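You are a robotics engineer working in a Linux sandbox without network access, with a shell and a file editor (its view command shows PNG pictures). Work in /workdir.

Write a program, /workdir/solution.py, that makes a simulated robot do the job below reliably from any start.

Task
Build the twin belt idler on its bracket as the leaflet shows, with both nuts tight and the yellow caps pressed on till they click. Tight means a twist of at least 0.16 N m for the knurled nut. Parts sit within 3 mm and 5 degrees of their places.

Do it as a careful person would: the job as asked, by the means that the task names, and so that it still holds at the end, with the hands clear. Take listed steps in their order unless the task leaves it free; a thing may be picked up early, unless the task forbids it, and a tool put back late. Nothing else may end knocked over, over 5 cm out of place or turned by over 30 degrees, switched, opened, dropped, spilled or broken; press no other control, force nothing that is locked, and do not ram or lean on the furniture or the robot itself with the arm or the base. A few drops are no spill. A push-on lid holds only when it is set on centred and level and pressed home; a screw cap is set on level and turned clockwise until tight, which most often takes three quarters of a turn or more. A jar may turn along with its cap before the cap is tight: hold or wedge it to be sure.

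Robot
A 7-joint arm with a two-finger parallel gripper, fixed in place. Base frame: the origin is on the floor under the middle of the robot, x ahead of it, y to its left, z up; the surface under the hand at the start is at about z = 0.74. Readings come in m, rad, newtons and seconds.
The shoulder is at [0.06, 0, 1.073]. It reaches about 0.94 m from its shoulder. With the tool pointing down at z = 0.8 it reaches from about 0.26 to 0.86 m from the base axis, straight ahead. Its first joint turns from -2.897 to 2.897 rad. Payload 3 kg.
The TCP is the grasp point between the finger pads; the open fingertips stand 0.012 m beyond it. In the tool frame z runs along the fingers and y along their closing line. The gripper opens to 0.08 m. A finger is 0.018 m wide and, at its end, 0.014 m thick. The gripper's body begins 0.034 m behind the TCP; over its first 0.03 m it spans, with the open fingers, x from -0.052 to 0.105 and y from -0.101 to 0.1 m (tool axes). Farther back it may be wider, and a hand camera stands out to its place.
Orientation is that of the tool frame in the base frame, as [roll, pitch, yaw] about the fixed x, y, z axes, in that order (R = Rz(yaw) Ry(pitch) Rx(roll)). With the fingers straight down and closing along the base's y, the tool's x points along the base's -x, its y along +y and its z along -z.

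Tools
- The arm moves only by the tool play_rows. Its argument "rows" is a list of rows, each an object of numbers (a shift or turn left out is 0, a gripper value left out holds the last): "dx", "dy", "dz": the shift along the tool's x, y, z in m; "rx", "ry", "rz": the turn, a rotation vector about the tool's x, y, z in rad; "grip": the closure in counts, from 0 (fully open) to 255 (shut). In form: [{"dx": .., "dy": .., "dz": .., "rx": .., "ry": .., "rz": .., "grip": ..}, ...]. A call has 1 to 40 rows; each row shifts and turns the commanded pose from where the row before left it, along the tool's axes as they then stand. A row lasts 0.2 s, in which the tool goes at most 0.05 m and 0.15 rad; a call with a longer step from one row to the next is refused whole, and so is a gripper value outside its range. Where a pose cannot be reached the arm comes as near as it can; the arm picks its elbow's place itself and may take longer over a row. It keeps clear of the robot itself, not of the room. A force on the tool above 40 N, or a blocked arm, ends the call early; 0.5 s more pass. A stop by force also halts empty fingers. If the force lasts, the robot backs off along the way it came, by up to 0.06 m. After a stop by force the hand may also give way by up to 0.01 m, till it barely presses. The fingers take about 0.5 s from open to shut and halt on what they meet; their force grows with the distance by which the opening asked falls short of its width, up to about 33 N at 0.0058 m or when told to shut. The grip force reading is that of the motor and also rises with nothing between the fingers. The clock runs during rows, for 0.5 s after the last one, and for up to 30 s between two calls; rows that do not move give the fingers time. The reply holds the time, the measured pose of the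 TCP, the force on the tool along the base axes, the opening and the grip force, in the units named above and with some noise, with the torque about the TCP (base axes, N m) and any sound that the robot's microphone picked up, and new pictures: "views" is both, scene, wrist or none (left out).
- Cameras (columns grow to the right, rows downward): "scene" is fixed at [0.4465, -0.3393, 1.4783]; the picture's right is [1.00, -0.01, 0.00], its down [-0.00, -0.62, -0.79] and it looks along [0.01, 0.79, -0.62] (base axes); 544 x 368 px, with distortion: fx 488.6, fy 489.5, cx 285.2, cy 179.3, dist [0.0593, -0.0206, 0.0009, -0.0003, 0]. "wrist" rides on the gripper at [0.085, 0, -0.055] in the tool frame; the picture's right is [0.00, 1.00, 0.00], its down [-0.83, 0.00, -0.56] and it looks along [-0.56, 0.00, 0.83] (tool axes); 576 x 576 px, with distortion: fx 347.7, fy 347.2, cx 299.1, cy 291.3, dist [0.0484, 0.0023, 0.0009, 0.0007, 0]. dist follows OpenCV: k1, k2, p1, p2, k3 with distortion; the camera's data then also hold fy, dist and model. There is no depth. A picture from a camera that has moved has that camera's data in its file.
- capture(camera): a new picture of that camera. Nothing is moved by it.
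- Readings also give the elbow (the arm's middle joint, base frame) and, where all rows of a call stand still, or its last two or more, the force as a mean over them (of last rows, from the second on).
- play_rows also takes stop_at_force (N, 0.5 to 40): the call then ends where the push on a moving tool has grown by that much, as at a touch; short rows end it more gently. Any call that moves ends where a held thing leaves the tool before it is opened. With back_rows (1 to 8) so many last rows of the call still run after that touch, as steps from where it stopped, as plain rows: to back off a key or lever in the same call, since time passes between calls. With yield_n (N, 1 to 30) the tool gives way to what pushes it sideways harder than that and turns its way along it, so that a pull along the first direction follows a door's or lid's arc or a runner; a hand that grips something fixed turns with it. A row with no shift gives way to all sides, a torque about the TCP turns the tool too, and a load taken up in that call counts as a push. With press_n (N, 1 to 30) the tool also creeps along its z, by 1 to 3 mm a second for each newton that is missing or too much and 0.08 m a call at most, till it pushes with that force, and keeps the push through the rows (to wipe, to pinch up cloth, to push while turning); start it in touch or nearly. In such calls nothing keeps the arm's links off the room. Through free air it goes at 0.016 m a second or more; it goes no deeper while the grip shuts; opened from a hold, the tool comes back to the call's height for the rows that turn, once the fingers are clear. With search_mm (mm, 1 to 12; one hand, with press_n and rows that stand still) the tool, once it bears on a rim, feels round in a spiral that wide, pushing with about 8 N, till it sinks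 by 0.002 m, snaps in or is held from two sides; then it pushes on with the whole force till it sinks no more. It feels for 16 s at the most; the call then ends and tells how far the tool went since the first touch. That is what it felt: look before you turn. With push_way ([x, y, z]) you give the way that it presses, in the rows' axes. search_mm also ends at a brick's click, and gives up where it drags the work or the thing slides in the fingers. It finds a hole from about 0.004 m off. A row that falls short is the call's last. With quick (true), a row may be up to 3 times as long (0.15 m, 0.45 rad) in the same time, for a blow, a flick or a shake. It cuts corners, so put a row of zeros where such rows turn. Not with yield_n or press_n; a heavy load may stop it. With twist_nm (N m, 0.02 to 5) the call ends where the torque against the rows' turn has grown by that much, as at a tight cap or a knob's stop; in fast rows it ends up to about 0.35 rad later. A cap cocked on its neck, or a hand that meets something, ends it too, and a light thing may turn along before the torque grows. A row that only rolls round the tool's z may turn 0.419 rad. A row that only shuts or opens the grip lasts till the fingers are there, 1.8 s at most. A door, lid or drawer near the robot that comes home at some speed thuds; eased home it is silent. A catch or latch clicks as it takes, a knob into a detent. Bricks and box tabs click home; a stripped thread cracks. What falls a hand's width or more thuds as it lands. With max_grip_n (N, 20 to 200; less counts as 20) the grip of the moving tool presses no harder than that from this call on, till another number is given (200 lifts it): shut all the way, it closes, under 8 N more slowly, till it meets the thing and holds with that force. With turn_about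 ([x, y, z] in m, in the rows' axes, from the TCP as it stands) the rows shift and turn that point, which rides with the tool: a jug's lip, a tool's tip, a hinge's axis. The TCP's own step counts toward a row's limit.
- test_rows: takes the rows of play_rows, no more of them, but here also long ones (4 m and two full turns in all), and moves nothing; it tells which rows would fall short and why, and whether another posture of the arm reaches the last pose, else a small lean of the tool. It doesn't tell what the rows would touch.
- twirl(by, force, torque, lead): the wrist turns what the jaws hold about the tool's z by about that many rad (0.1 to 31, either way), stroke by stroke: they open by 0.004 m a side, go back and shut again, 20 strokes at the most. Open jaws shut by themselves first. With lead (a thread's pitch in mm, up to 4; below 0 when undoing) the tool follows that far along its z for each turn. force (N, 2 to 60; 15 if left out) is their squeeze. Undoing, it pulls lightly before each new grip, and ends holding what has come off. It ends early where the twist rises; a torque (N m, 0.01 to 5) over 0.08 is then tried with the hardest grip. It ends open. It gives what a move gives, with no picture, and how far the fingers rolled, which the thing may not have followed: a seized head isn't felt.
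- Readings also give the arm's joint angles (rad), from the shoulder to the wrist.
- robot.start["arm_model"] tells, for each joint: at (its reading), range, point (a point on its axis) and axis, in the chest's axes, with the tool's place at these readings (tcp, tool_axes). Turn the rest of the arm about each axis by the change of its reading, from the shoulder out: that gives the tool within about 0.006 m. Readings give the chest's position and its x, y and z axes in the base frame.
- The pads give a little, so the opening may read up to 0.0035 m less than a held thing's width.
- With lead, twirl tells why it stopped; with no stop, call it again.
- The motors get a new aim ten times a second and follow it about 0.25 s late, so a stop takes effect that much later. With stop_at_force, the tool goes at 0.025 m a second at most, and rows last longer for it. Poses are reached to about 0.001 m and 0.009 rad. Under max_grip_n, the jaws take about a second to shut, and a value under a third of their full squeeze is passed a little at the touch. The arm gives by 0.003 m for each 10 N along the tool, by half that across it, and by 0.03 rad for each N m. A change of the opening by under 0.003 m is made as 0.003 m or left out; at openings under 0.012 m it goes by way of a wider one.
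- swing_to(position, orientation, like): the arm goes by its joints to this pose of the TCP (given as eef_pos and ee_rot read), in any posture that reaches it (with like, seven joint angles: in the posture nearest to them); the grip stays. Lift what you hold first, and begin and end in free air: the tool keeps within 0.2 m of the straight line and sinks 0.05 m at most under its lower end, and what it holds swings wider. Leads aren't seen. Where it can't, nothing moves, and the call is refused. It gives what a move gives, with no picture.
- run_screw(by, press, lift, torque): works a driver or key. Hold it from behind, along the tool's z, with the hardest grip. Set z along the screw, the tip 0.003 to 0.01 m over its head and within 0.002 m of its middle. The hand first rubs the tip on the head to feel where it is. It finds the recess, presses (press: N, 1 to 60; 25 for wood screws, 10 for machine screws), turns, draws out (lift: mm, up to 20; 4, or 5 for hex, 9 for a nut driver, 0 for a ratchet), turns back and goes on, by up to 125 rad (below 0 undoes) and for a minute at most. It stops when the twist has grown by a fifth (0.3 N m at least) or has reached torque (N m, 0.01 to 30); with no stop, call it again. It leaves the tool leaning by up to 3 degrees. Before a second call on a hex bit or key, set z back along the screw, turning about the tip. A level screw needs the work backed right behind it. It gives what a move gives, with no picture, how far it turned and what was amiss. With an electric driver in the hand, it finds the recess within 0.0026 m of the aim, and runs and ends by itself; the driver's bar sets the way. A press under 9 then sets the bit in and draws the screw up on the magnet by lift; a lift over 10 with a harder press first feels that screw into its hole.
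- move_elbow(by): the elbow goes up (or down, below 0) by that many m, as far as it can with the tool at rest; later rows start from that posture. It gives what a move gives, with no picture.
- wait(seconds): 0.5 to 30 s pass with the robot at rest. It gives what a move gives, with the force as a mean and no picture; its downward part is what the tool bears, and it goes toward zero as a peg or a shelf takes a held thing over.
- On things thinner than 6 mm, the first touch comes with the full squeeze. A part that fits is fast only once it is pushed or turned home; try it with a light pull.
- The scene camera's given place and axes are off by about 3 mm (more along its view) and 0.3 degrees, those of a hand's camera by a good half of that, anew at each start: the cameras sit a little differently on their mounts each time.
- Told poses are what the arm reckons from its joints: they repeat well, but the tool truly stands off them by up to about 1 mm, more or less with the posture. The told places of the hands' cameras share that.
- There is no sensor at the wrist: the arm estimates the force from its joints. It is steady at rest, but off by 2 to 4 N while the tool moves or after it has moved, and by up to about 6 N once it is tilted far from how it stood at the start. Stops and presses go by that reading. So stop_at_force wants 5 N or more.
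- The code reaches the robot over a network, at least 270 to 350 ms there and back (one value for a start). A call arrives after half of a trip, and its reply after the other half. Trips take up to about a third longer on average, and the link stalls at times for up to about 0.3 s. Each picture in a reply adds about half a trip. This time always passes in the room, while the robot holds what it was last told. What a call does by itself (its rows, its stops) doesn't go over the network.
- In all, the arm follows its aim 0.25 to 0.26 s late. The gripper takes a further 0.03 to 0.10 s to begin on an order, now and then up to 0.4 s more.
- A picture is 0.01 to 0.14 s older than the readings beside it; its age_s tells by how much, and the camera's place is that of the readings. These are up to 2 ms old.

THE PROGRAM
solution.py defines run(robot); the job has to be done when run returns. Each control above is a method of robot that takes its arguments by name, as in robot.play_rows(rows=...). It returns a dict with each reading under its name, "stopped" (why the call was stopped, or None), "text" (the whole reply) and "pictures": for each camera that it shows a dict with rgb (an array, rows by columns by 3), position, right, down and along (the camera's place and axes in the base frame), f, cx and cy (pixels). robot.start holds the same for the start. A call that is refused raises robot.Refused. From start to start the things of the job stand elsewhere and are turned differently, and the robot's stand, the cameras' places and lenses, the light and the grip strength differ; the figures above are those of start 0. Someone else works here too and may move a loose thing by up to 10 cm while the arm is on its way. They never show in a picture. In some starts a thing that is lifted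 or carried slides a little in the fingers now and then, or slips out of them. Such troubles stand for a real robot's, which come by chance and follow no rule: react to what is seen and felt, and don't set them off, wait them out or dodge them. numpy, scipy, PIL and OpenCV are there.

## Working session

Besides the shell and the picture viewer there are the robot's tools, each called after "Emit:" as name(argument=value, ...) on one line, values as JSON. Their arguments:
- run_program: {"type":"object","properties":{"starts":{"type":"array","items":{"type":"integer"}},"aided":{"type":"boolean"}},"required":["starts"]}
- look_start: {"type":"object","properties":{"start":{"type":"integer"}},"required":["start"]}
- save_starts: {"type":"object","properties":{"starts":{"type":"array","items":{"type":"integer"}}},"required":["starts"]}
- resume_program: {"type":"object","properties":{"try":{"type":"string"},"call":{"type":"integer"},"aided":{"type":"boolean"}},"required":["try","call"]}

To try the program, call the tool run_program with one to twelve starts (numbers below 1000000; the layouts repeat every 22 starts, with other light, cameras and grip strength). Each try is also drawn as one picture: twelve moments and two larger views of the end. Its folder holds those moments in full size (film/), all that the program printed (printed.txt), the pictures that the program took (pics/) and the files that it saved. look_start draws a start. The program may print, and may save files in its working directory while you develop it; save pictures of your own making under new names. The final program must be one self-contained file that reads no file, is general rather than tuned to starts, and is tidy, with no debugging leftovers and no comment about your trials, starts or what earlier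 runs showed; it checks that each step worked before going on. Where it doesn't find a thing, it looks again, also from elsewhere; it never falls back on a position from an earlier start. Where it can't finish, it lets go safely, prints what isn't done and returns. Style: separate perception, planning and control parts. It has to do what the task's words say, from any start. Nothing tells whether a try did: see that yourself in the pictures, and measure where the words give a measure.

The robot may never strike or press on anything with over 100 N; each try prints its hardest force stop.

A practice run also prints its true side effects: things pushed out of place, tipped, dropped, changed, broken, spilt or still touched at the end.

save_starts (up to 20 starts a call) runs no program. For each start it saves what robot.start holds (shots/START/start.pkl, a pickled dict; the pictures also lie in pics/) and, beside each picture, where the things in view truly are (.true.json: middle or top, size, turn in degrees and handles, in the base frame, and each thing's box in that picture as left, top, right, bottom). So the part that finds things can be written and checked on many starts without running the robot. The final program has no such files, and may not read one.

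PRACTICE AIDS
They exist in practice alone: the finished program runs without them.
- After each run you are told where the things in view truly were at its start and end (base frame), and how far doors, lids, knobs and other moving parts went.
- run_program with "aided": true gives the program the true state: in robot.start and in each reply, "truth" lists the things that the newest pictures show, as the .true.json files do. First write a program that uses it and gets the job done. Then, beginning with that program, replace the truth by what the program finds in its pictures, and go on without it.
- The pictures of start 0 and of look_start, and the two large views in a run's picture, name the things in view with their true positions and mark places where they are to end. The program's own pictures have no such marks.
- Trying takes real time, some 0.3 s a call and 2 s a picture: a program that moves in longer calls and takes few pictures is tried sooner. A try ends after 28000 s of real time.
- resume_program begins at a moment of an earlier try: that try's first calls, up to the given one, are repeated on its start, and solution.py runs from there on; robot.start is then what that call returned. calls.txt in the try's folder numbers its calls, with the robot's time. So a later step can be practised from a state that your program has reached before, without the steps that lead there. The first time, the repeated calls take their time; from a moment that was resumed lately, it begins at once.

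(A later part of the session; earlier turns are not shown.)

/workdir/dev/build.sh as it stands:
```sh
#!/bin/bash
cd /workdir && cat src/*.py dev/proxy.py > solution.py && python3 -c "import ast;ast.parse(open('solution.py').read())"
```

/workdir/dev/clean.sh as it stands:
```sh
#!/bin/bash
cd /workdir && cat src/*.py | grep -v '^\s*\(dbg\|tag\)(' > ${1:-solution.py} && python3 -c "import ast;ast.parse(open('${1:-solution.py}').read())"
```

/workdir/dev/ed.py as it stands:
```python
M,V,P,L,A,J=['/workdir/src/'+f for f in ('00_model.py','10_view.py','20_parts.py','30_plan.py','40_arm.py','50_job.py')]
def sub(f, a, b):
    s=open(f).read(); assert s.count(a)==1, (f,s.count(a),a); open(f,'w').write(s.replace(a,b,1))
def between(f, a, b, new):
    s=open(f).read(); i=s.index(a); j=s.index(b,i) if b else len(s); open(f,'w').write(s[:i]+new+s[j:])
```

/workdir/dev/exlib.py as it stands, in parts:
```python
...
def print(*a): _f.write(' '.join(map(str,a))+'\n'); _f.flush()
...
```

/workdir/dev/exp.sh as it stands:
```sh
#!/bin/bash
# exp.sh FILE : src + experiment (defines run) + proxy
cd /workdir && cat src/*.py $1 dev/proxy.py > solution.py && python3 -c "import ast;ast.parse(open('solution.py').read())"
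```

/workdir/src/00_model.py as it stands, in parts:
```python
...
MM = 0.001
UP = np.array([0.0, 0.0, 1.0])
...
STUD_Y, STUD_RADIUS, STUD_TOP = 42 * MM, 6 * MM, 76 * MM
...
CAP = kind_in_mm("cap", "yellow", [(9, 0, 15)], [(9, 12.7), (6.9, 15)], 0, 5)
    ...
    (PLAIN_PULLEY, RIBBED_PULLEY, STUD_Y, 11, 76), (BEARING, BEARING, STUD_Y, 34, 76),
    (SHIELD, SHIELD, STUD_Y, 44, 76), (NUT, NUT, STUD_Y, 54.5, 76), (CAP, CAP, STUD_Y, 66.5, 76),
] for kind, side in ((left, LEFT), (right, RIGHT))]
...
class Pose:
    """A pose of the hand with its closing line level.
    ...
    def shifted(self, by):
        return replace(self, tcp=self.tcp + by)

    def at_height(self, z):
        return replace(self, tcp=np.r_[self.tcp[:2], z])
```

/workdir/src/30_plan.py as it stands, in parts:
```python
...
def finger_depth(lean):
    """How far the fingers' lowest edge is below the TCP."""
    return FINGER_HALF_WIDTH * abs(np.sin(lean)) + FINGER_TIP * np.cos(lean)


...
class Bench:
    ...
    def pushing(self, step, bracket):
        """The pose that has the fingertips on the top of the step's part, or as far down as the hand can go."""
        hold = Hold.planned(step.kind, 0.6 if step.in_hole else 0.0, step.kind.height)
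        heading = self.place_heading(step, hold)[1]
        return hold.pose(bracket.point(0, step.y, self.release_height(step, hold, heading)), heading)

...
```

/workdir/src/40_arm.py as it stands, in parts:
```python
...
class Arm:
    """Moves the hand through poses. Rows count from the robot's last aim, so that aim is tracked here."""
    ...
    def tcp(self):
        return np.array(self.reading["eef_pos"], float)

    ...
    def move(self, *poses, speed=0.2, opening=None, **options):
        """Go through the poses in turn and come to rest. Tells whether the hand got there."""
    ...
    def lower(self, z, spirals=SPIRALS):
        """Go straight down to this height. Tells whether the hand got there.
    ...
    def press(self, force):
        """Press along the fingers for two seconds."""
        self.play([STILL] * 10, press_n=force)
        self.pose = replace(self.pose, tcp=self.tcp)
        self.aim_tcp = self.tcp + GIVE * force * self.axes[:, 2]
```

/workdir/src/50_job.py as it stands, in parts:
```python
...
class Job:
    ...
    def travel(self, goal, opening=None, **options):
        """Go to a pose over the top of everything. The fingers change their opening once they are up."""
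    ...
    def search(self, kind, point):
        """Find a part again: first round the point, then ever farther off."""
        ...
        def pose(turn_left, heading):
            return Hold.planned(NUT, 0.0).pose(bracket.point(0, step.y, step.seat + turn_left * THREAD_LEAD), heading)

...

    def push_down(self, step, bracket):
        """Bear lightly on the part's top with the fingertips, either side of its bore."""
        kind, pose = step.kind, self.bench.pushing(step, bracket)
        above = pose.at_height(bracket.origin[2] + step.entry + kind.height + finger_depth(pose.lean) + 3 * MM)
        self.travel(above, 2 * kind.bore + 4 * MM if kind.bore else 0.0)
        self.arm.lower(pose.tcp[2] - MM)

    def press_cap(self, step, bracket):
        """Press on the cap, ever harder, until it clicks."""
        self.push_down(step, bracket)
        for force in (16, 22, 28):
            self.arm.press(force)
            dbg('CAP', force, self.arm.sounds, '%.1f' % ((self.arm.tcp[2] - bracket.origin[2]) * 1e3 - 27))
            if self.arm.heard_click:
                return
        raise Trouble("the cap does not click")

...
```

Emit:
resume_program(try="038_start510", call=278, aided=true)

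```text
start 510: the program ran to its end; ended at 804 s after 4 calls; force stops 0; side effects: none; picture: runs/040_start510/film.png
truly, at the start (base frame, m): spacer ring middle [0.123, 0.761, 0.753], turned -54.0 degrees; ball bearing middle [0.183, 0.814, 0.753], turned -54.0 degrees; ball bearing middle [0.256, 0.713, 0.753], turned -54.0 degrees; distance tube middle [0.193, 0.663, 0.755], turned -54.0 degrees; plain pulley middle [0.703, 0.408, 0.764], turned -68.0 degrees; dust shield middle [0.627, 0.378, 0.753], turned -68.0 degrees; rubber mount middle [0.276, 0.822, 0.758], turned -54.0 degrees; mount liner middle [0.777, 0.254, 0.761], turned -68.0 degrees; spacer ring middle [0.158, 0.712, 0.753], turned -54.0 degrees; ball bearing middle [0.22, 0.764, 0.753], turned -54.0 degrees; ball bearing middle [0.292, 0.663, 0.753], turned -54.0 degrees; distance tube middle [0.225, 0.619, 0.755], turned -54.0 degrees; ribbed pulley middle [0.736, 0.324, 0.764], turned -68.0 degrees; dust shield middle [0.658, 0.298, 0.753], turned -68.0 degrees; rubber mount middle [0.329, 0.748, 0.758], turned -54.0 degrees; mount liner middle [0.721, 0.232, 0.761], turned -68.0 degrees
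truly, at the end (base frame, m): plain pulley middle [0.458, 0.589, 0.789], turned -40.0 degrees; dust shield middle [0.458, 0.588, 0.811], turned -46.0 degrees; rubber mount middle [0.422, 0.626, 0.76], turned -103.0 degrees; mount liner middle [0.422, 0.625, 0.766], turned -57.0 degrees; ribbed pulley middle [0.517, 0.529, 0.789], turned -45.0 degrees; dust shield middle [0.517, 0.529, 0.811], turned -46.0 degrees; rubber mount middle [0.554, 0.492, 0.76], turned -68.0 degrees; mount liner middle [0.554, 0.492, 0.766], turned -32.0 degrees; knurled nut middle [0.458, 0.589, 0.823], turned -49.0 degrees; thread cap middle [0.6, 0.243, 0.755], turned -68.0 degrees; knurled nut middle [0.517, 0.529, 0.823], turned -50.0 degrees; thread cap middle [0.458, 0.589, 0.838], turned -33.0 degrees; idler bracket middle [0.488, 0.559, 0.793], turned -45.0 degrees; idler leaflet middle [0.582, 0.816, 0.873], turned -46.0 degrees; bearing parts board middle [0.234, 0.735, 0.744], turned -54.0 degrees; pulley parts board middle [0.66, 0.305, 0.75], turned -68.0 degrees
clock: 793.7
eef_pos: [0.459, 0.5878, 0.8572]
ee_rot: [3.141, 0.003, -2.161]
contact_force: [-2.9, -4.5, 15.6]
mean force: [-2.83, -4.51, 14.7]
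torque: [-0.34, 0.18, 0.08]
gripper_width: 0.0
grip_force: 1.6
joint angles: [0.71, 0.782, 0.33, 1.515, -0.298, 0.892, 0.157]
elbow: [0.2529, 0.201, 1.242]
joints allow a turn about the tool's z of: [2.443, -4.189]
chest position: [-0.0003, -0.0003, 1.0732]
chest axes: [[1.0, 0.0, 0.0003], [0.0, 1.0, 0.0004], [-0.0003, -0.0004, 1.0]]
16 [0.4591 0.588  0.8572] [-3.1, -5.0, 15.9] None
22 [0.4593 0.5882 0.8572] [-2.4, -5.7, 20.7] None
28 [0.4596 0.5884 0.8571] [-4.1, -7.9, 27.4] None
[]
```

```bash
cd /workdir && cat > dev/e9.py <<'E'


def run(robot):
    s = robot.start
    print({k: v for k, v in s.items() if k in ("clock", "eef_pos", "ee_rot", "contact_force", "torque", "gripper_width", "grip_force", "heard", "stopped")})
E
dev/exp.sh dev/e9.py; sed -n 266,280p runs/038_start510/calls.txt; head -3 runs/038_start510/calls.txt
```

```text
266 764.9 s play_rows
267 769.7 s play_rows
268 771.8 s play_rows
269 774.4 s play_rows
270 776.1 s play_rows
271 780.6 s play_rows
272 782.5 s play_rows
273 784.4 s play_rows
274 785.9 s play_rows
275 787.3 s play_rows
276 789.0 s play_rows
277 790.8 s play_rows
278 793.7 s play_rows
279 795.3 s play_rows
280 797.5 s play_rows
1 3.5 s play_rows
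2 6.2 s play_rows
3 9.3 s play_rows
```

Emit:
resume_program(try="038_start510", call=273)

```text
start 510: the program ran to its end; ended at 785 s after 0 calls; force stops 0; side effects: idler cap1 is still touched; picture: runs/041_start510/film.png
truly, at the start (base frame, m): spacer ring middle [0.123, 0.761, 0.753], turned -54.0 degrees; ball bearing middle [0.183, 0.814, 0.753], turned -54.0 degrees; ball bearing middle [0.256, 0.713, 0.753], turned -54.0 degrees; distance tube middle [0.193, 0.663, 0.755], turned -54.0 degrees; plain pulley middle [0.703, 0.408, 0.764], turned -68.0 degrees; dust shield middle [0.627, 0.378, 0.753], turned -68.0 degrees; rubber mount middle [0.276, 0.822, 0.758], turned -54.0 degrees; mount liner middle [0.777, 0.254, 0.761], turned -68.0 degrees; spacer ring middle [0.158, 0.712, 0.753], turned -54.0 degrees; ball bearing middle [0.22, 0.764, 0.753], turned -54.0 degrees; ball bearing middle [0.292, 0.663, 0.753], turned -54.0 degrees; distance tube middle [0.225, 0.619, 0.755], turned -54.0 degrees; ribbed pulley middle [0.736, 0.324, 0.764], turned -68.0 degrees; dust shield middle [0.658, 0.298, 0.753], turned -68.0 degrees; rubber mount middle [0.329, 0.748, 0.758], turned -54.0 degrees; mount liner middle [0.721, 0.232, 0.761], turned -68.0 degrees
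truly, at the end (base frame, m): plain pulley middle [0.458, 0.589, 0.789], turned -40.0 degrees; dust shield middle [0.458, 0.588, 0.811], turned -46.0 degrees; rubber mount middle [0.422, 0.626, 0.76], turned -103.0 degrees; mount liner middle [0.422, 0.625, 0.766], turned -57.0 degrees; ribbed pulley middle [0.517, 0.529, 0.789], turned -45.0 degrees; dust shield middle [0.517, 0.529, 0.811], turned -46.0 degrees; rubber mount middle [0.554, 0.492, 0.76], turned -68.0 degrees; mount liner middle [0.554, 0.492, 0.766], turned -32.0 degrees; knurled nut middle [0.458, 0.589, 0.823], turned -49.0 degrees; thread cap middle [0.6, 0.243, 0.755], turned -68.0 degrees; knurled nut middle [0.517, 0.529, 0.823], turned -50.0 degrees; thread cap middle [0.458, 0.588, 0.839], turned -32.0 degrees; idler bracket middle [0.488, 0.559, 0.793], turned -45.0 degrees; idler leaflet middle [0.582, 0.816, 0.873], turned -46.0 degrees; bearing parts board middle [0.234, 0.735, 0.744], turned -54.0 degrees; pulley parts board middle [0.66, 0.305, 0.75], turned -68.0 degrees
{'stopped': None, 'clock': 784.4, 'eef_pos': [0.4587, 0.588, 0.8486], 'ee_rot': [3.141, 0.0, -2.169], 'contact_force': [-0.5, 2.3, 0.3], 'torque': [-0.28, 0.03, 0.21], 'gripper_width': 0.0171, 'grip_force': 23.7}
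```

```bash
cd /workdir && cat > dev/e9.py <<'E'


def run(robot):
    def show(s):
        print([v for k, v in s.items() if k in ("clock", "eef_pos", "contact_force", "heard", "stopped")])
    show(robot.start)
    arm = Arm(robot)
    for force in (6, 8, 10, 12, 14, 16, 20):
        arm.press(force)
        show(arm.reading)
    arm.move(arm.pose.shifted(0.06 * UP))
E
dev/exp.sh dev/e9.py; python3 - <<'E'
import glob,re,numpy as np
Z=[];early=0
for f in sorted(glob.glob('runs/0[23]*/log.txt')):
    L=open(f).read().split('\n')
    for i,l in enumerate(L):
        if l.startswith('CAP'):
            where=[re.search(r"\{.*?\}|$",x)[0] for x in L[i-9:i] if 'heard: snap' in x]
            seat=[x for x in L[i:i+4] if x.startswith('SEAT')]
            Z.append((float(l.split()[-1]),l.split()[1],where,seat and seat[0].split('[')[1],f[5:17]))
Z.sort(key=lambda z:z[0]); print(len(Z),np.percentile([z[0] for z in Z],[0,10,50,90,100]))
for z in Z[:3]+Z[-8:]: print(z)
import collections; print(collections.Counter((z[1],str(z[2])) for z in Z))
E
```

```text
80 [-3.3  66.   66.85 67.4  67.8 ]
(-3.3, '16', ["{'press_n': 16}"], ' 0.0677 -0.2763  1.2243] 0.80', '022_start122')
(-3.1, '16', ["{'press_n': 16}"], '-0.1411 -0.2801  0.9431] 0.85', '022_start122')
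(-2.8, '16', ["{'press_n': 16}"], '-0.2076 -0.0595  1.0949] 0.84', '022_start124')
(67.4, '16', ["{'press_n': 16}"], '-0.0121 -0.5376  1.1323] 0.85', '030_start213')
(67.4, '16', ["{'press_n': 16}"], '-0.0937 -0.0914  1.0599] 0.83', '036_start204')
(67.4, '16', ["{'press_n': 16}"], '-0.3335 -0.0466  1.3454] 0.81', '036_start388')
(67.5, '16', ["{'press_n': 16}"], '-0.4297 -0.1362  0.8555] 0.79', '026_start203')
(67.5, '16', ["{'press_n': 16}"], '-0.3528  0.0834  1.1729] 0.74', '026_start206')
(67.6, '16', ["{'press_n': 16}"], ' 0.1729 -0.1555  1.3491] 0.80', '026_start201')
(67.6, '16', ["{'press_n': 16}"], '-0.2388 -0.2125  1.291 ] 0.86', '036_start204')
(67.8, '16', ["{'press_n': 16}"], '-0.0932 -0.3575  1.4251] 0.81', '030_start220')
Counter({('16', '["{\'press_n\': 16}"]'): 80})
```

Emit:
resume_program(try="038_start510", call=277)

```text
start 510: the program ran to its end; ended at 813 s after 8 calls; force stops 0; side effects: none; picture: runs/042_start510/film.png
truly, at the start (base frame, m): spacer ring middle [0.123, 0.761, 0.753], turned -54.0 degrees; ball bearing middle [0.183, 0.814, 0.753], turned -54.0 degrees; ball bearing middle [0.256, 0.713, 0.753], turned -54.0 degrees; distance tube middle [0.193, 0.663, 0.755], turned -54.0 degrees; plain pulley middle [0.703, 0.408, 0.764], turned -68.0 degrees; dust shield middle [0.627, 0.378, 0.753], turned -68.0 degrees; rubber mount middle [0.276, 0.822, 0.758], turned -54.0 degrees; mount liner middle [0.777, 0.254, 0.761], turned -68.0 degrees; spacer ring middle [0.158, 0.712, 0.753], turned -54.0 degrees; ball bearing middle [0.22, 0.764, 0.753], turned -54.0 degrees; ball bearing middle [0.292, 0.663, 0.753], turned -54.0 degrees; distance tube middle [0.225, 0.619, 0.755], turned -54.0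 degrees; ribbed pulley middle [0.736, 0.324, 0.764], turned -68.0 degrees; dust shield middle [0.658, 0.298, 0.753], turned -68.0 degrees; rubber mount middle [0.329, 0.748, 0.758], turned -54.0 degrees; mount liner middle [0.721, 0.232, 0.761], turned -68.0 degrees
truly, at the end (base frame, m): plain pulley middle [0.458, 0.589, 0.789], turned -40.0 degrees; dust shield middle [0.458, 0.588, 0.811], turned -46.0 degrees; rubber mount middle [0.422, 0.626, 0.76], turned -103.0 degrees; mount liner middle [0.422, 0.625, 0.766], turned -57.0 degrees; ribbed pulley middle [0.517, 0.529, 0.789], turned -45.0 degrees; dust shield middle [0.517, 0.529, 0.811], turned -46.0 degrees; rubber mount middle [0.554, 0.492, 0.76], turned -68.0 degrees; mount liner middle [0.554, 0.492, 0.766], turned -32.0 degrees; knurled nut middle [0.458, 0.589, 0.823], turned -49.0 degrees; thread cap middle [0.6, 0.243, 0.755], turned -68.0 degrees; knurled nut middle [0.517, 0.529, 0.823], turned -50.0 degrees; thread cap middle [0.458, 0.589, 0.838], turned -33.0 degrees; idler bracket middle [0.488, 0.559, 0.793], turned -45.0 degrees; idler leaflet middle [0.582, 0.816, 0.873], turned -46.0 degrees; bearing parts board middle [0.234, 0.735, 0.744], turned -54.0 degrees; pulley parts board middle [0.66, 0.305, 0.75], turned -68.0 degrees
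[None, 790.8, [0.4587, 0.5876, 0.8573], [0.2, 0.5, 2.0], 'snap']
[None, 793.7, [0.459, 0.5877, 0.8572], [-0.4, -0.6, 5.2]]
[None, 796.5, [0.4594, 0.5876, 0.8571], [-0.9, -1.4, 7.2]]
[None, 799.4, [0.4594, 0.5877, 0.8571], [0.4, -1.1, 10.2]]
[None, 802.3, [0.4593, 0.5876, 0.8571], [-1.8, -3.9, 15.4]]
[None, 805.1, [0.4594, 0.5879, 0.8571], [-2.2, -3.8, 12.7]]
[None, 808.0, [0.4593, 0.5883, 0.8572], [-1.2, -3.4, 15.6]]
[None, 810.9, [0.4594, 0.5885, 0.8572], [-2.3, -5.3, 20.7]]
```

```bash
cd /workdir && cat > dev/e9.py <<'E'


def run(robot):
    def show(s):
        print([v for k, v in s.items() if k in ("eef_pos", "contact_force", "heard", "stopped")])
    arm = Arm(robot)
    arm.pose = Pose(np.array([0.4587, 0.5877, arm.tcp[2]]), arm.pose.heading)
    arm.lower(0.8595)
    show(arm.reading)
    for z in np.arange(0.859, 0.848, -0.0007):
        arm.move(arm.pose.at_height(z), speed=0.002, in_touch=True)
        print('%.4f' % z, end=' ')
        show(arm.reading)
    arm.move(arm.pose.shifted(0.06 * UP))
E
dev/exp.sh dev/e9.py
```

```text
(no output)
```

Emit:
resume_program(try="038_start510", call=276)

```text
start 510: the program ran to its end; ended at 829 s after 18 calls; force stops 1, the hardest at 41 N; side effects: none; picture: runs/043_start510/film.png
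truly, at the start (base frame, m): spacer ring middle [0.123, 0.761, 0.753], turned -54.0 degrees; ball bearing middle [0.183, 0.814, 0.753], turned -54.0 degrees; ball bearing middle [0.256, 0.713, 0.753], turned -54.0 degrees; distance tube middle [0.193, 0.663, 0.755], turned -54.0 degrees; plain pulley middle [0.703, 0.408, 0.764], turned -68.0 degrees; dust shield middle [0.627, 0.378, 0.753], turned -68.0 degrees; rubber mount middle [0.276, 0.822, 0.758], turned -54.0 degrees; mount liner middle [0.777, 0.254, 0.761], turned -68.0 degrees; spacer ring middle [0.158, 0.712, 0.753], turned -54.0 degrees; ball bearing middle [0.22, 0.764, 0.753], turned -54.0 degrees; ball bearing middle [0.292, 0.663, 0.753], turned -54.0 degrees; distance tube middle [0.225, 0.619, 0.755], turned -54.0 degrees; ribbed pulley middle [0.736, 0.324, 0.764], turned -68.0 degrees; dust shield middle [0.658, 0.298, 0.753], turned -68.0 degrees; rubber mount middle [0.329, 0.748, 0.758], turned -54.0 degrees; mount liner middle [0.721, 0.232, 0.761], turned -68.0 degrees
truly, at the end (base frame, m): plain pulley middle [0.458, 0.589, 0.789], turned -40.0 degrees; dust shield middle [0.458, 0.589, 0.811], turned -46.0 degrees; rubber mount middle [0.422, 0.626, 0.76], turned -103.0 degrees; mount liner middle [0.422, 0.625, 0.766], turned -57.0 degrees; ribbed pulley middle [0.517, 0.529, 0.789], turned -45.0 degrees; dust shield middle [0.517, 0.529, 0.811], turned -46.0 degrees; rubber mount middle [0.554, 0.492, 0.76], turned -68.0 degrees; mount liner middle [0.554, 0.492, 0.766], turned -32.0 degrees; knurled nut middle [0.458, 0.589, 0.823], turned -49.0 degrees; thread cap middle [0.6, 0.243, 0.755], turned -68.0 degrees; knurled nut middle [0.517, 0.529, 0.823], turned -50.0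 degrees; thread cap middle [0.458, 0.589, 0.838], turned -34.0 degrees; idler bracket middle [0.488, 0.559, 0.793], turned -45.0 degrees; idler leaflet middle [0.582, 0.816, 0.873], turned -46.0 degrees; bearing parts board middle [0.234, 0.735, 0.744], turned -54.0 degrees; pulley parts board middle [0.66, 0.305, 0.75], turned -68.0 degrees
[None, [0.4587, 0.5879, 0.8598], [-0.6, 0.2, 2.0]]
0.8590 [None, [0.4587, 0.5879, 0.8586], [-0.1, 0.7, 1.9]]
0.8583 [None, [0.4587, 0.5879, 0.8586], [-0.1, 0.7, 1.9]]
0.8576 [None, [0.4588, 0.5879, 0.8578], [0.1, 0.6, 1.6]]
0.8569 [None, [0.4588, 0.5879, 0.8573], [-0.2, 0.8, 2.8], 'snap']
0.8562 [None, [0.4588, 0.5879, 0.8573], [-0.3, 0.6, 4.1]]
0.8555 [None, [0.4588, 0.5877, 0.8572], [-0.5, -0.1, 5.9]]
0.8548 [None, [0.4588, 0.5877, 0.8572], [-0.5, -0.3, 6.3]]
0.8541 [None, [0.4589, 0.5876, 0.8572], [-0.8, -0.4, 7.2]]
0.8534 [None, [0.4591, 0.5875, 0.8572], [-1.2, -1.5, 9.5]]
0.8527 [None, [0.4593, 0.5875, 0.8572], [-2.0, -4.3, 11.8]]
0.8520 [None, [0.4595, 0.5875, 0.8572], [-1.7, -4.0, 12.0]]
0.8513 [None, [0.4598, 0.5875, 0.8572], [-1.9, -2.7, 12.9]]
0.8506 [None, [0.4597, 0.5879, 0.8571], [-3.4, -5.9, 25.2]]
0.8499 [None, [0.4597, 0.5887, 0.857], [-6.7, -11.0, 37.7]]
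0.8492 ['stopped in row 3: the force on the tool passed its limit at 41 N (the readings are from after the stop); the commanded pose is now the measured one', [0.4601, 0.5891, 0.8572], [-2.2, -2.5, 6.8]]
0.8485 [None, [0.4608, 0.5892, 0.8571], [-4.4, -6.2, 21.4]]
```

```bash
cd /workdir && cat runs/036*/log.txt | grep -o "heard: [a-z, ]*" | sort | uniq -c; cat > dev/e9.py <<'E'


def run(robot):
    def show(s):
        print([v for k, v in s.items() if k in ("eef_pos", "contact_force", "heard", "stopped")])
    arm = Arm(robot)
    arm.pose = Pose(np.array([0.4587, 0.5877, arm.tcp[2]]), arm.pose.heading)
    arm.lower(0.8605)
    show(arm.reading)
    for f in (16, 22):
        arm.press(f)
        show(arm.reading)
    arm.move(arm.pose.shifted(0.06 * UP))
E
dev/exp.sh dev/e9.py; grep -l 'snap' runs/00*/log.txt runs/01[01]*/log.txt runs/00*/printed.txt runs/01[01]*/printed.txt 2>/dev/null
```

```text
     22 heard: snap
      3 heard: thud
runs/008_start8/log.txt
```

Emit:
resume_program(try="038_start510", call=276)

```text
start 510: the program ran to its end; ended at 798 s after 4 calls; force stops 0; side effects: none; picture: runs/044_start510/film.png
truly, at the start (base frame, m): spacer ring middle [0.123, 0.761, 0.753], turned -54.0 degrees; ball bearing middle [0.183, 0.814, 0.753], turned -54.0 degrees; ball bearing middle [0.256, 0.713, 0.753], turned -54.0 degrees; distance tube middle [0.193, 0.663, 0.755], turned -54.0 degrees; plain pulley middle [0.703, 0.408, 0.764], turned -68.0 degrees; dust shield middle [0.627, 0.378, 0.753], turned -68.0 degrees; rubber mount middle [0.276, 0.822, 0.758], turned -54.0 degrees; mount liner middle [0.777, 0.254, 0.761], turned -68.0 degrees; spacer ring middle [0.158, 0.712, 0.753], turned -54.0 degrees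; ball bearing middle [0.22, 0.764, 0.753], turned -54.0 degrees; ball bearing middle [0.292, 0.663, 0.753], turned -54.0 degrees; distance tube middle [0.225, 0.619, 0.755], turned -54.0 degrees; ribbed pulley middle [0.736, 0.324, 0.764], turned -68.0 degrees; dust shield middle [0.658, 0.298, 0.753], turned -68.0 degrees; rubber mount middle [0.329, 0.748, 0.758], turned -54.0 degrees; mount liner middle [0.721, 0.232, 0.761], turned -68.0 degrees
truly, at the end (base frame, m): plain pulley middle [0.458, 0.589, 0.789], turned -40.0 degrees; dust shield middle [0.458, 0.588, 0.811], turned -46.0 degrees; rubber mount middle [0.422, 0.626, 0.76], turned -103.0 degrees; mount liner middle [0.422, 0.625, 0.766], turned -57.0 degrees; ribbed pulley middle [0.517, 0.529, 0.789], turned -45.0 degrees; dust shield middle [0.517, 0.529, 0.811], turned -46.0 degrees; rubber mount middle [0.554, 0.492, 0.76], turned -68.0 degrees; mount liner middle [0.554, 0.492, 0.766], turned -32.0 degrees; knurled nut middle [0.458, 0.589, 0.823], turned -49.0 degrees; thread cap middle [0.6, 0.243, 0.755], turned -68.0 degrees; knurled nut middle [0.517, 0.529, 0.823], turned -50.0 degrees; thread cap middle [0.458, 0.589, 0.836], turned -32.0 degrees; idler bracket middle [0.488, 0.559, 0.793], turned -45.0 degrees; idler leaflet middle [0.582, 0.816, 0.873], turned -46.0 degrees; bearing parts board middle [0.234, 0.735, 0.744], turned -54.0 degrees; pulley parts board middle [0.66, 0.305, 0.75], turned -68.0 degrees
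[None, [0.4588, 0.5878, 0.8609], [-0.4, 0.3, 1.8]]
[None, [0.4591, 0.5881, 0.8558], [-4.1, -5.0, 16.5], 'snap']
[None, [0.4592, 0.5883, 0.8557], [-5.7, -7.5, 22.1]]
```

```bash
cd /workdir && grep -n -B12 -A10 'snap' runs/008_start8/log.txt | cut -c1-230 | head -70; cat > dev/e9.py <<'E'


def run(robot):
    arm = Arm(robot)
    arm.move(arm.pose.shifted(0.06 * UP))
E
dev/exp.sh dev/e9.py
```

```text
41-38 look [0.741, 0.0914, 0.8361] F [-1.0, 0.2, -0.9] w 0.0457 0.1 []
42-39 grip121 [0.741, 0.0914, 0.8361] F [-1.1, 0.1, -0.8] w 0.0418 0.2 []
43-40 up 0.8661 [0.7408, 0.0912, 0.8664] F [-1.6, 1.3, -0.6] w 0.0418 0.0 []
44-41  0.8850 [0.7409, 0.0913, 0.8846] F [-1.3, 0.0, -0.3] w 0.0418 0.1 []
45-42  0.8600 [0.6657, -0.2985, 0.8592] F [-2.0, -0.4, 0.6] w 0.0317 0.2 []
46-43 hover 0.8160 [0.6669, -0.2985, 0.8159] F [-0.3, 2.4, -2.8] w 0.0317 0.0 []
47-44 down 0.7660 [0.6663, -0.2989, 0.7661] F [-0.8, 0.1, 0.7] w 0.0317 0.0 []
48-45 grip255 [0.6662, -0.299, 0.7661] F [-0.6, 0.3, 0.6] w 0.0173 23.4 []
49-46  0.8850 [0.6668, -0.2989, 0.8844] F [-0.5, 1.9, -0.4] w 0.0173 22.6 []
50-47  0.8850 [0.7411, 0.0912, 0.8854] F [-0.8, -1.2, 0.3] w 0.0173 22.9 []
51-48 above 0.8629 [0.7407, 0.0909, 0.8631] F [-2.9, -0.2, 1.7] w 0.0173 23.3 []
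52-49 insert 0.8429 [0.7408, 0.091, 0.8545] F [-2.5, 0.6, 2.7] w 0.0173 23.5 ["stopped in row 8: the force on the tool changed by as much as was asked; the commanded pose now lies on the row's line, as far along as the tool got"]
53:50 press12 [0.7397, 0.0914, 0.8466] F [-5.3, 2.5, 10.9] w 0.0173 22.5 ['heard: snap']
54-51 press22 [0.7423, 0.0914, 0.8415] F [-8.6, 0.4, 21.1] w 0.0175 23.4 []
55-52 grip159 [0.7423, 0.0914, 0.8416] F [-1.0, 1.4, 2.1] w 0.0304 0.1 []
56-53 up 0.8715 [0.7412, 0.0908, 0.8602] F [-1.7, 2.4, -1.4] w 0.0304 0.1 []
57-54 grip255 [0.7412, 0.0908, 0.8601] F [-1.6, 2.3, -1.4] w 0.0 15.9 []
58-55 touch 0.8449 [0.7412, 0.0907, 0.857] F [-1.0, 1.0, 0.8] w 0.0 16.4 ["stopped in row 4: the force on the tool changed by as much as was asked; the commanded pose now lies on the row's line, as far along as the tool got"]
59-56 press15 [0.7415, 0.091, 0.8569] F [-7.1, 0.3, 15.1] w 0.0 16.2 []
60-57 press28 [0.7417, 0.0912, 0.8568] F [-11.5, 0.5, 27.2] w 0.0 16.0 []
61-58 up 0.8868 [0.7409, 0.0912, 0.8711] F [-1.2, 1.2, -0.5] w 0.0 16.5 []
```

Emit:
resume_program(try="038_start510", call=276)

```text
start 510: the program ran to its end; ended at 791 s after 1 calls; force stops 0; side effects: none; picture: runs/045_start510/film.png
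truly, at the start (base frame, m): spacer ring middle [0.123, 0.761, 0.753], turned -54.0 degrees; ball bearing middle [0.183, 0.814, 0.753], turned -54.0 degrees; ball bearing middle [0.256, 0.713, 0.753], turned -54.0 degrees; distance tube middle [0.193, 0.663, 0.755], turned -54.0 degrees; plain pulley middle [0.703, 0.408, 0.764], turned -68.0 degrees; dust shield middle [0.627, 0.378, 0.753], turned -68.0 degrees; rubber mount middle [0.276, 0.822, 0.758], turned -54.0 degrees; mount liner middle [0.777, 0.254, 0.761], turned -68.0 degrees; spacer ring middle [0.158, 0.712, 0.753], turned -54.0 degrees; ball bearing middle [0.22, 0.764, 0.753], turned -54.0 degrees; ball bearing middle [0.292, 0.663, 0.753], turned -54.0 degrees; distance tube middle [0.225, 0.619, 0.755], turned -54.0 degrees; ribbed pulley middle [0.736, 0.324, 0.764], turned -68.0 degrees; dust shield middle [0.658, 0.298, 0.753], turned -68.0 degrees; rubber mount middle [0.329, 0.748, 0.758], turned -54.0 degrees; mount liner middle [0.721, 0.232, 0.761], turned -68.0 degrees
truly, at the end (base frame, m): plain pulley middle [0.458, 0.589, 0.789], turned -40.0 degrees; dust shield middle [0.458, 0.588, 0.811], turned -46.0 degrees; rubber mount middle [0.422, 0.626, 0.76], turned -103.0 degrees; mount liner middle [0.422, 0.625, 0.766], turned -57.0 degrees; ribbed pulley middle [0.517, 0.529, 0.789], turned -45.0 degrees; dust shield middle [0.517, 0.529, 0.811], turned -46.0 degrees; rubber mount middle [0.554, 0.492, 0.76], turned -68.0 degrees; mount liner middle [0.554, 0.492, 0.766], turned -32.0 degrees; knurled nut middle [0.458, 0.589, 0.823], turned -49.0 degrees; thread cap middle [0.6, 0.243, 0.755], turned -68.0 degrees; knurled nut middle [0.517, 0.529, 0.823], turned -50.0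 degrees; thread cap middle [0.458, 0.589, 0.838], turned -32.0 degrees; idler bracket middle [0.488, 0.559, 0.793], turned -45.0 degrees; idler leaflet middle [0.582, 0.816, 0.873], turned -46.0 degrees; bearing parts board middle [0.234, 0.735, 0.744], turned -54.0 degrees; pulley parts board middle [0.66, 0.305, 0.75], turned -68.0 degrees
```

```bash
cd /workdir/dev && cat > edit_tmp.py <<'E'
from ed import *
between(J,'''    def push_down(self''','''        for force in (16, 22, 28):''','''    def push_down(self, step, bracket, depth=MM):
        """Bear lightly on the part's top with the fingertips, either side of its bore, aiming so far below it."""
        kind, pose = step.kind, self.bench.pushing(step, bracket)
        above = pose.at_height(bracket.origin[2] + step.entry + kind.height + finger_depth(pose.lean) + 3 * MM)
        self.travel(above, 2 * kind.bore + 4 * MM if kind.bore else 0.0)
        self.arm.lower(pose.tcp[2] - depth)

    def press_cap(self, step, bracket):
        """Press on the cap, ever harder, until it clicks. The push starts above it, so as to take it home in one go."""
        self.push_down(step, bracket, depth=-1.5 * MM)
''')
sub(M,'(CAP, CAP, STUD_Y, 66.5, 76)','(CAP, CAP, STUD_Y, 67, 76)')
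E
python3 edit_tmp.py; cd ..; dev/clean.sh /tmp/c.py; awk 'length>120{print FILENAME": "FNR": "length}' /tmp/c.py; dev/build.sh; df -h /workdir | tail -1; rm /tmp/rounds.pkl
```

```text
/dev/vda        252G   20G   62G  25% /
```

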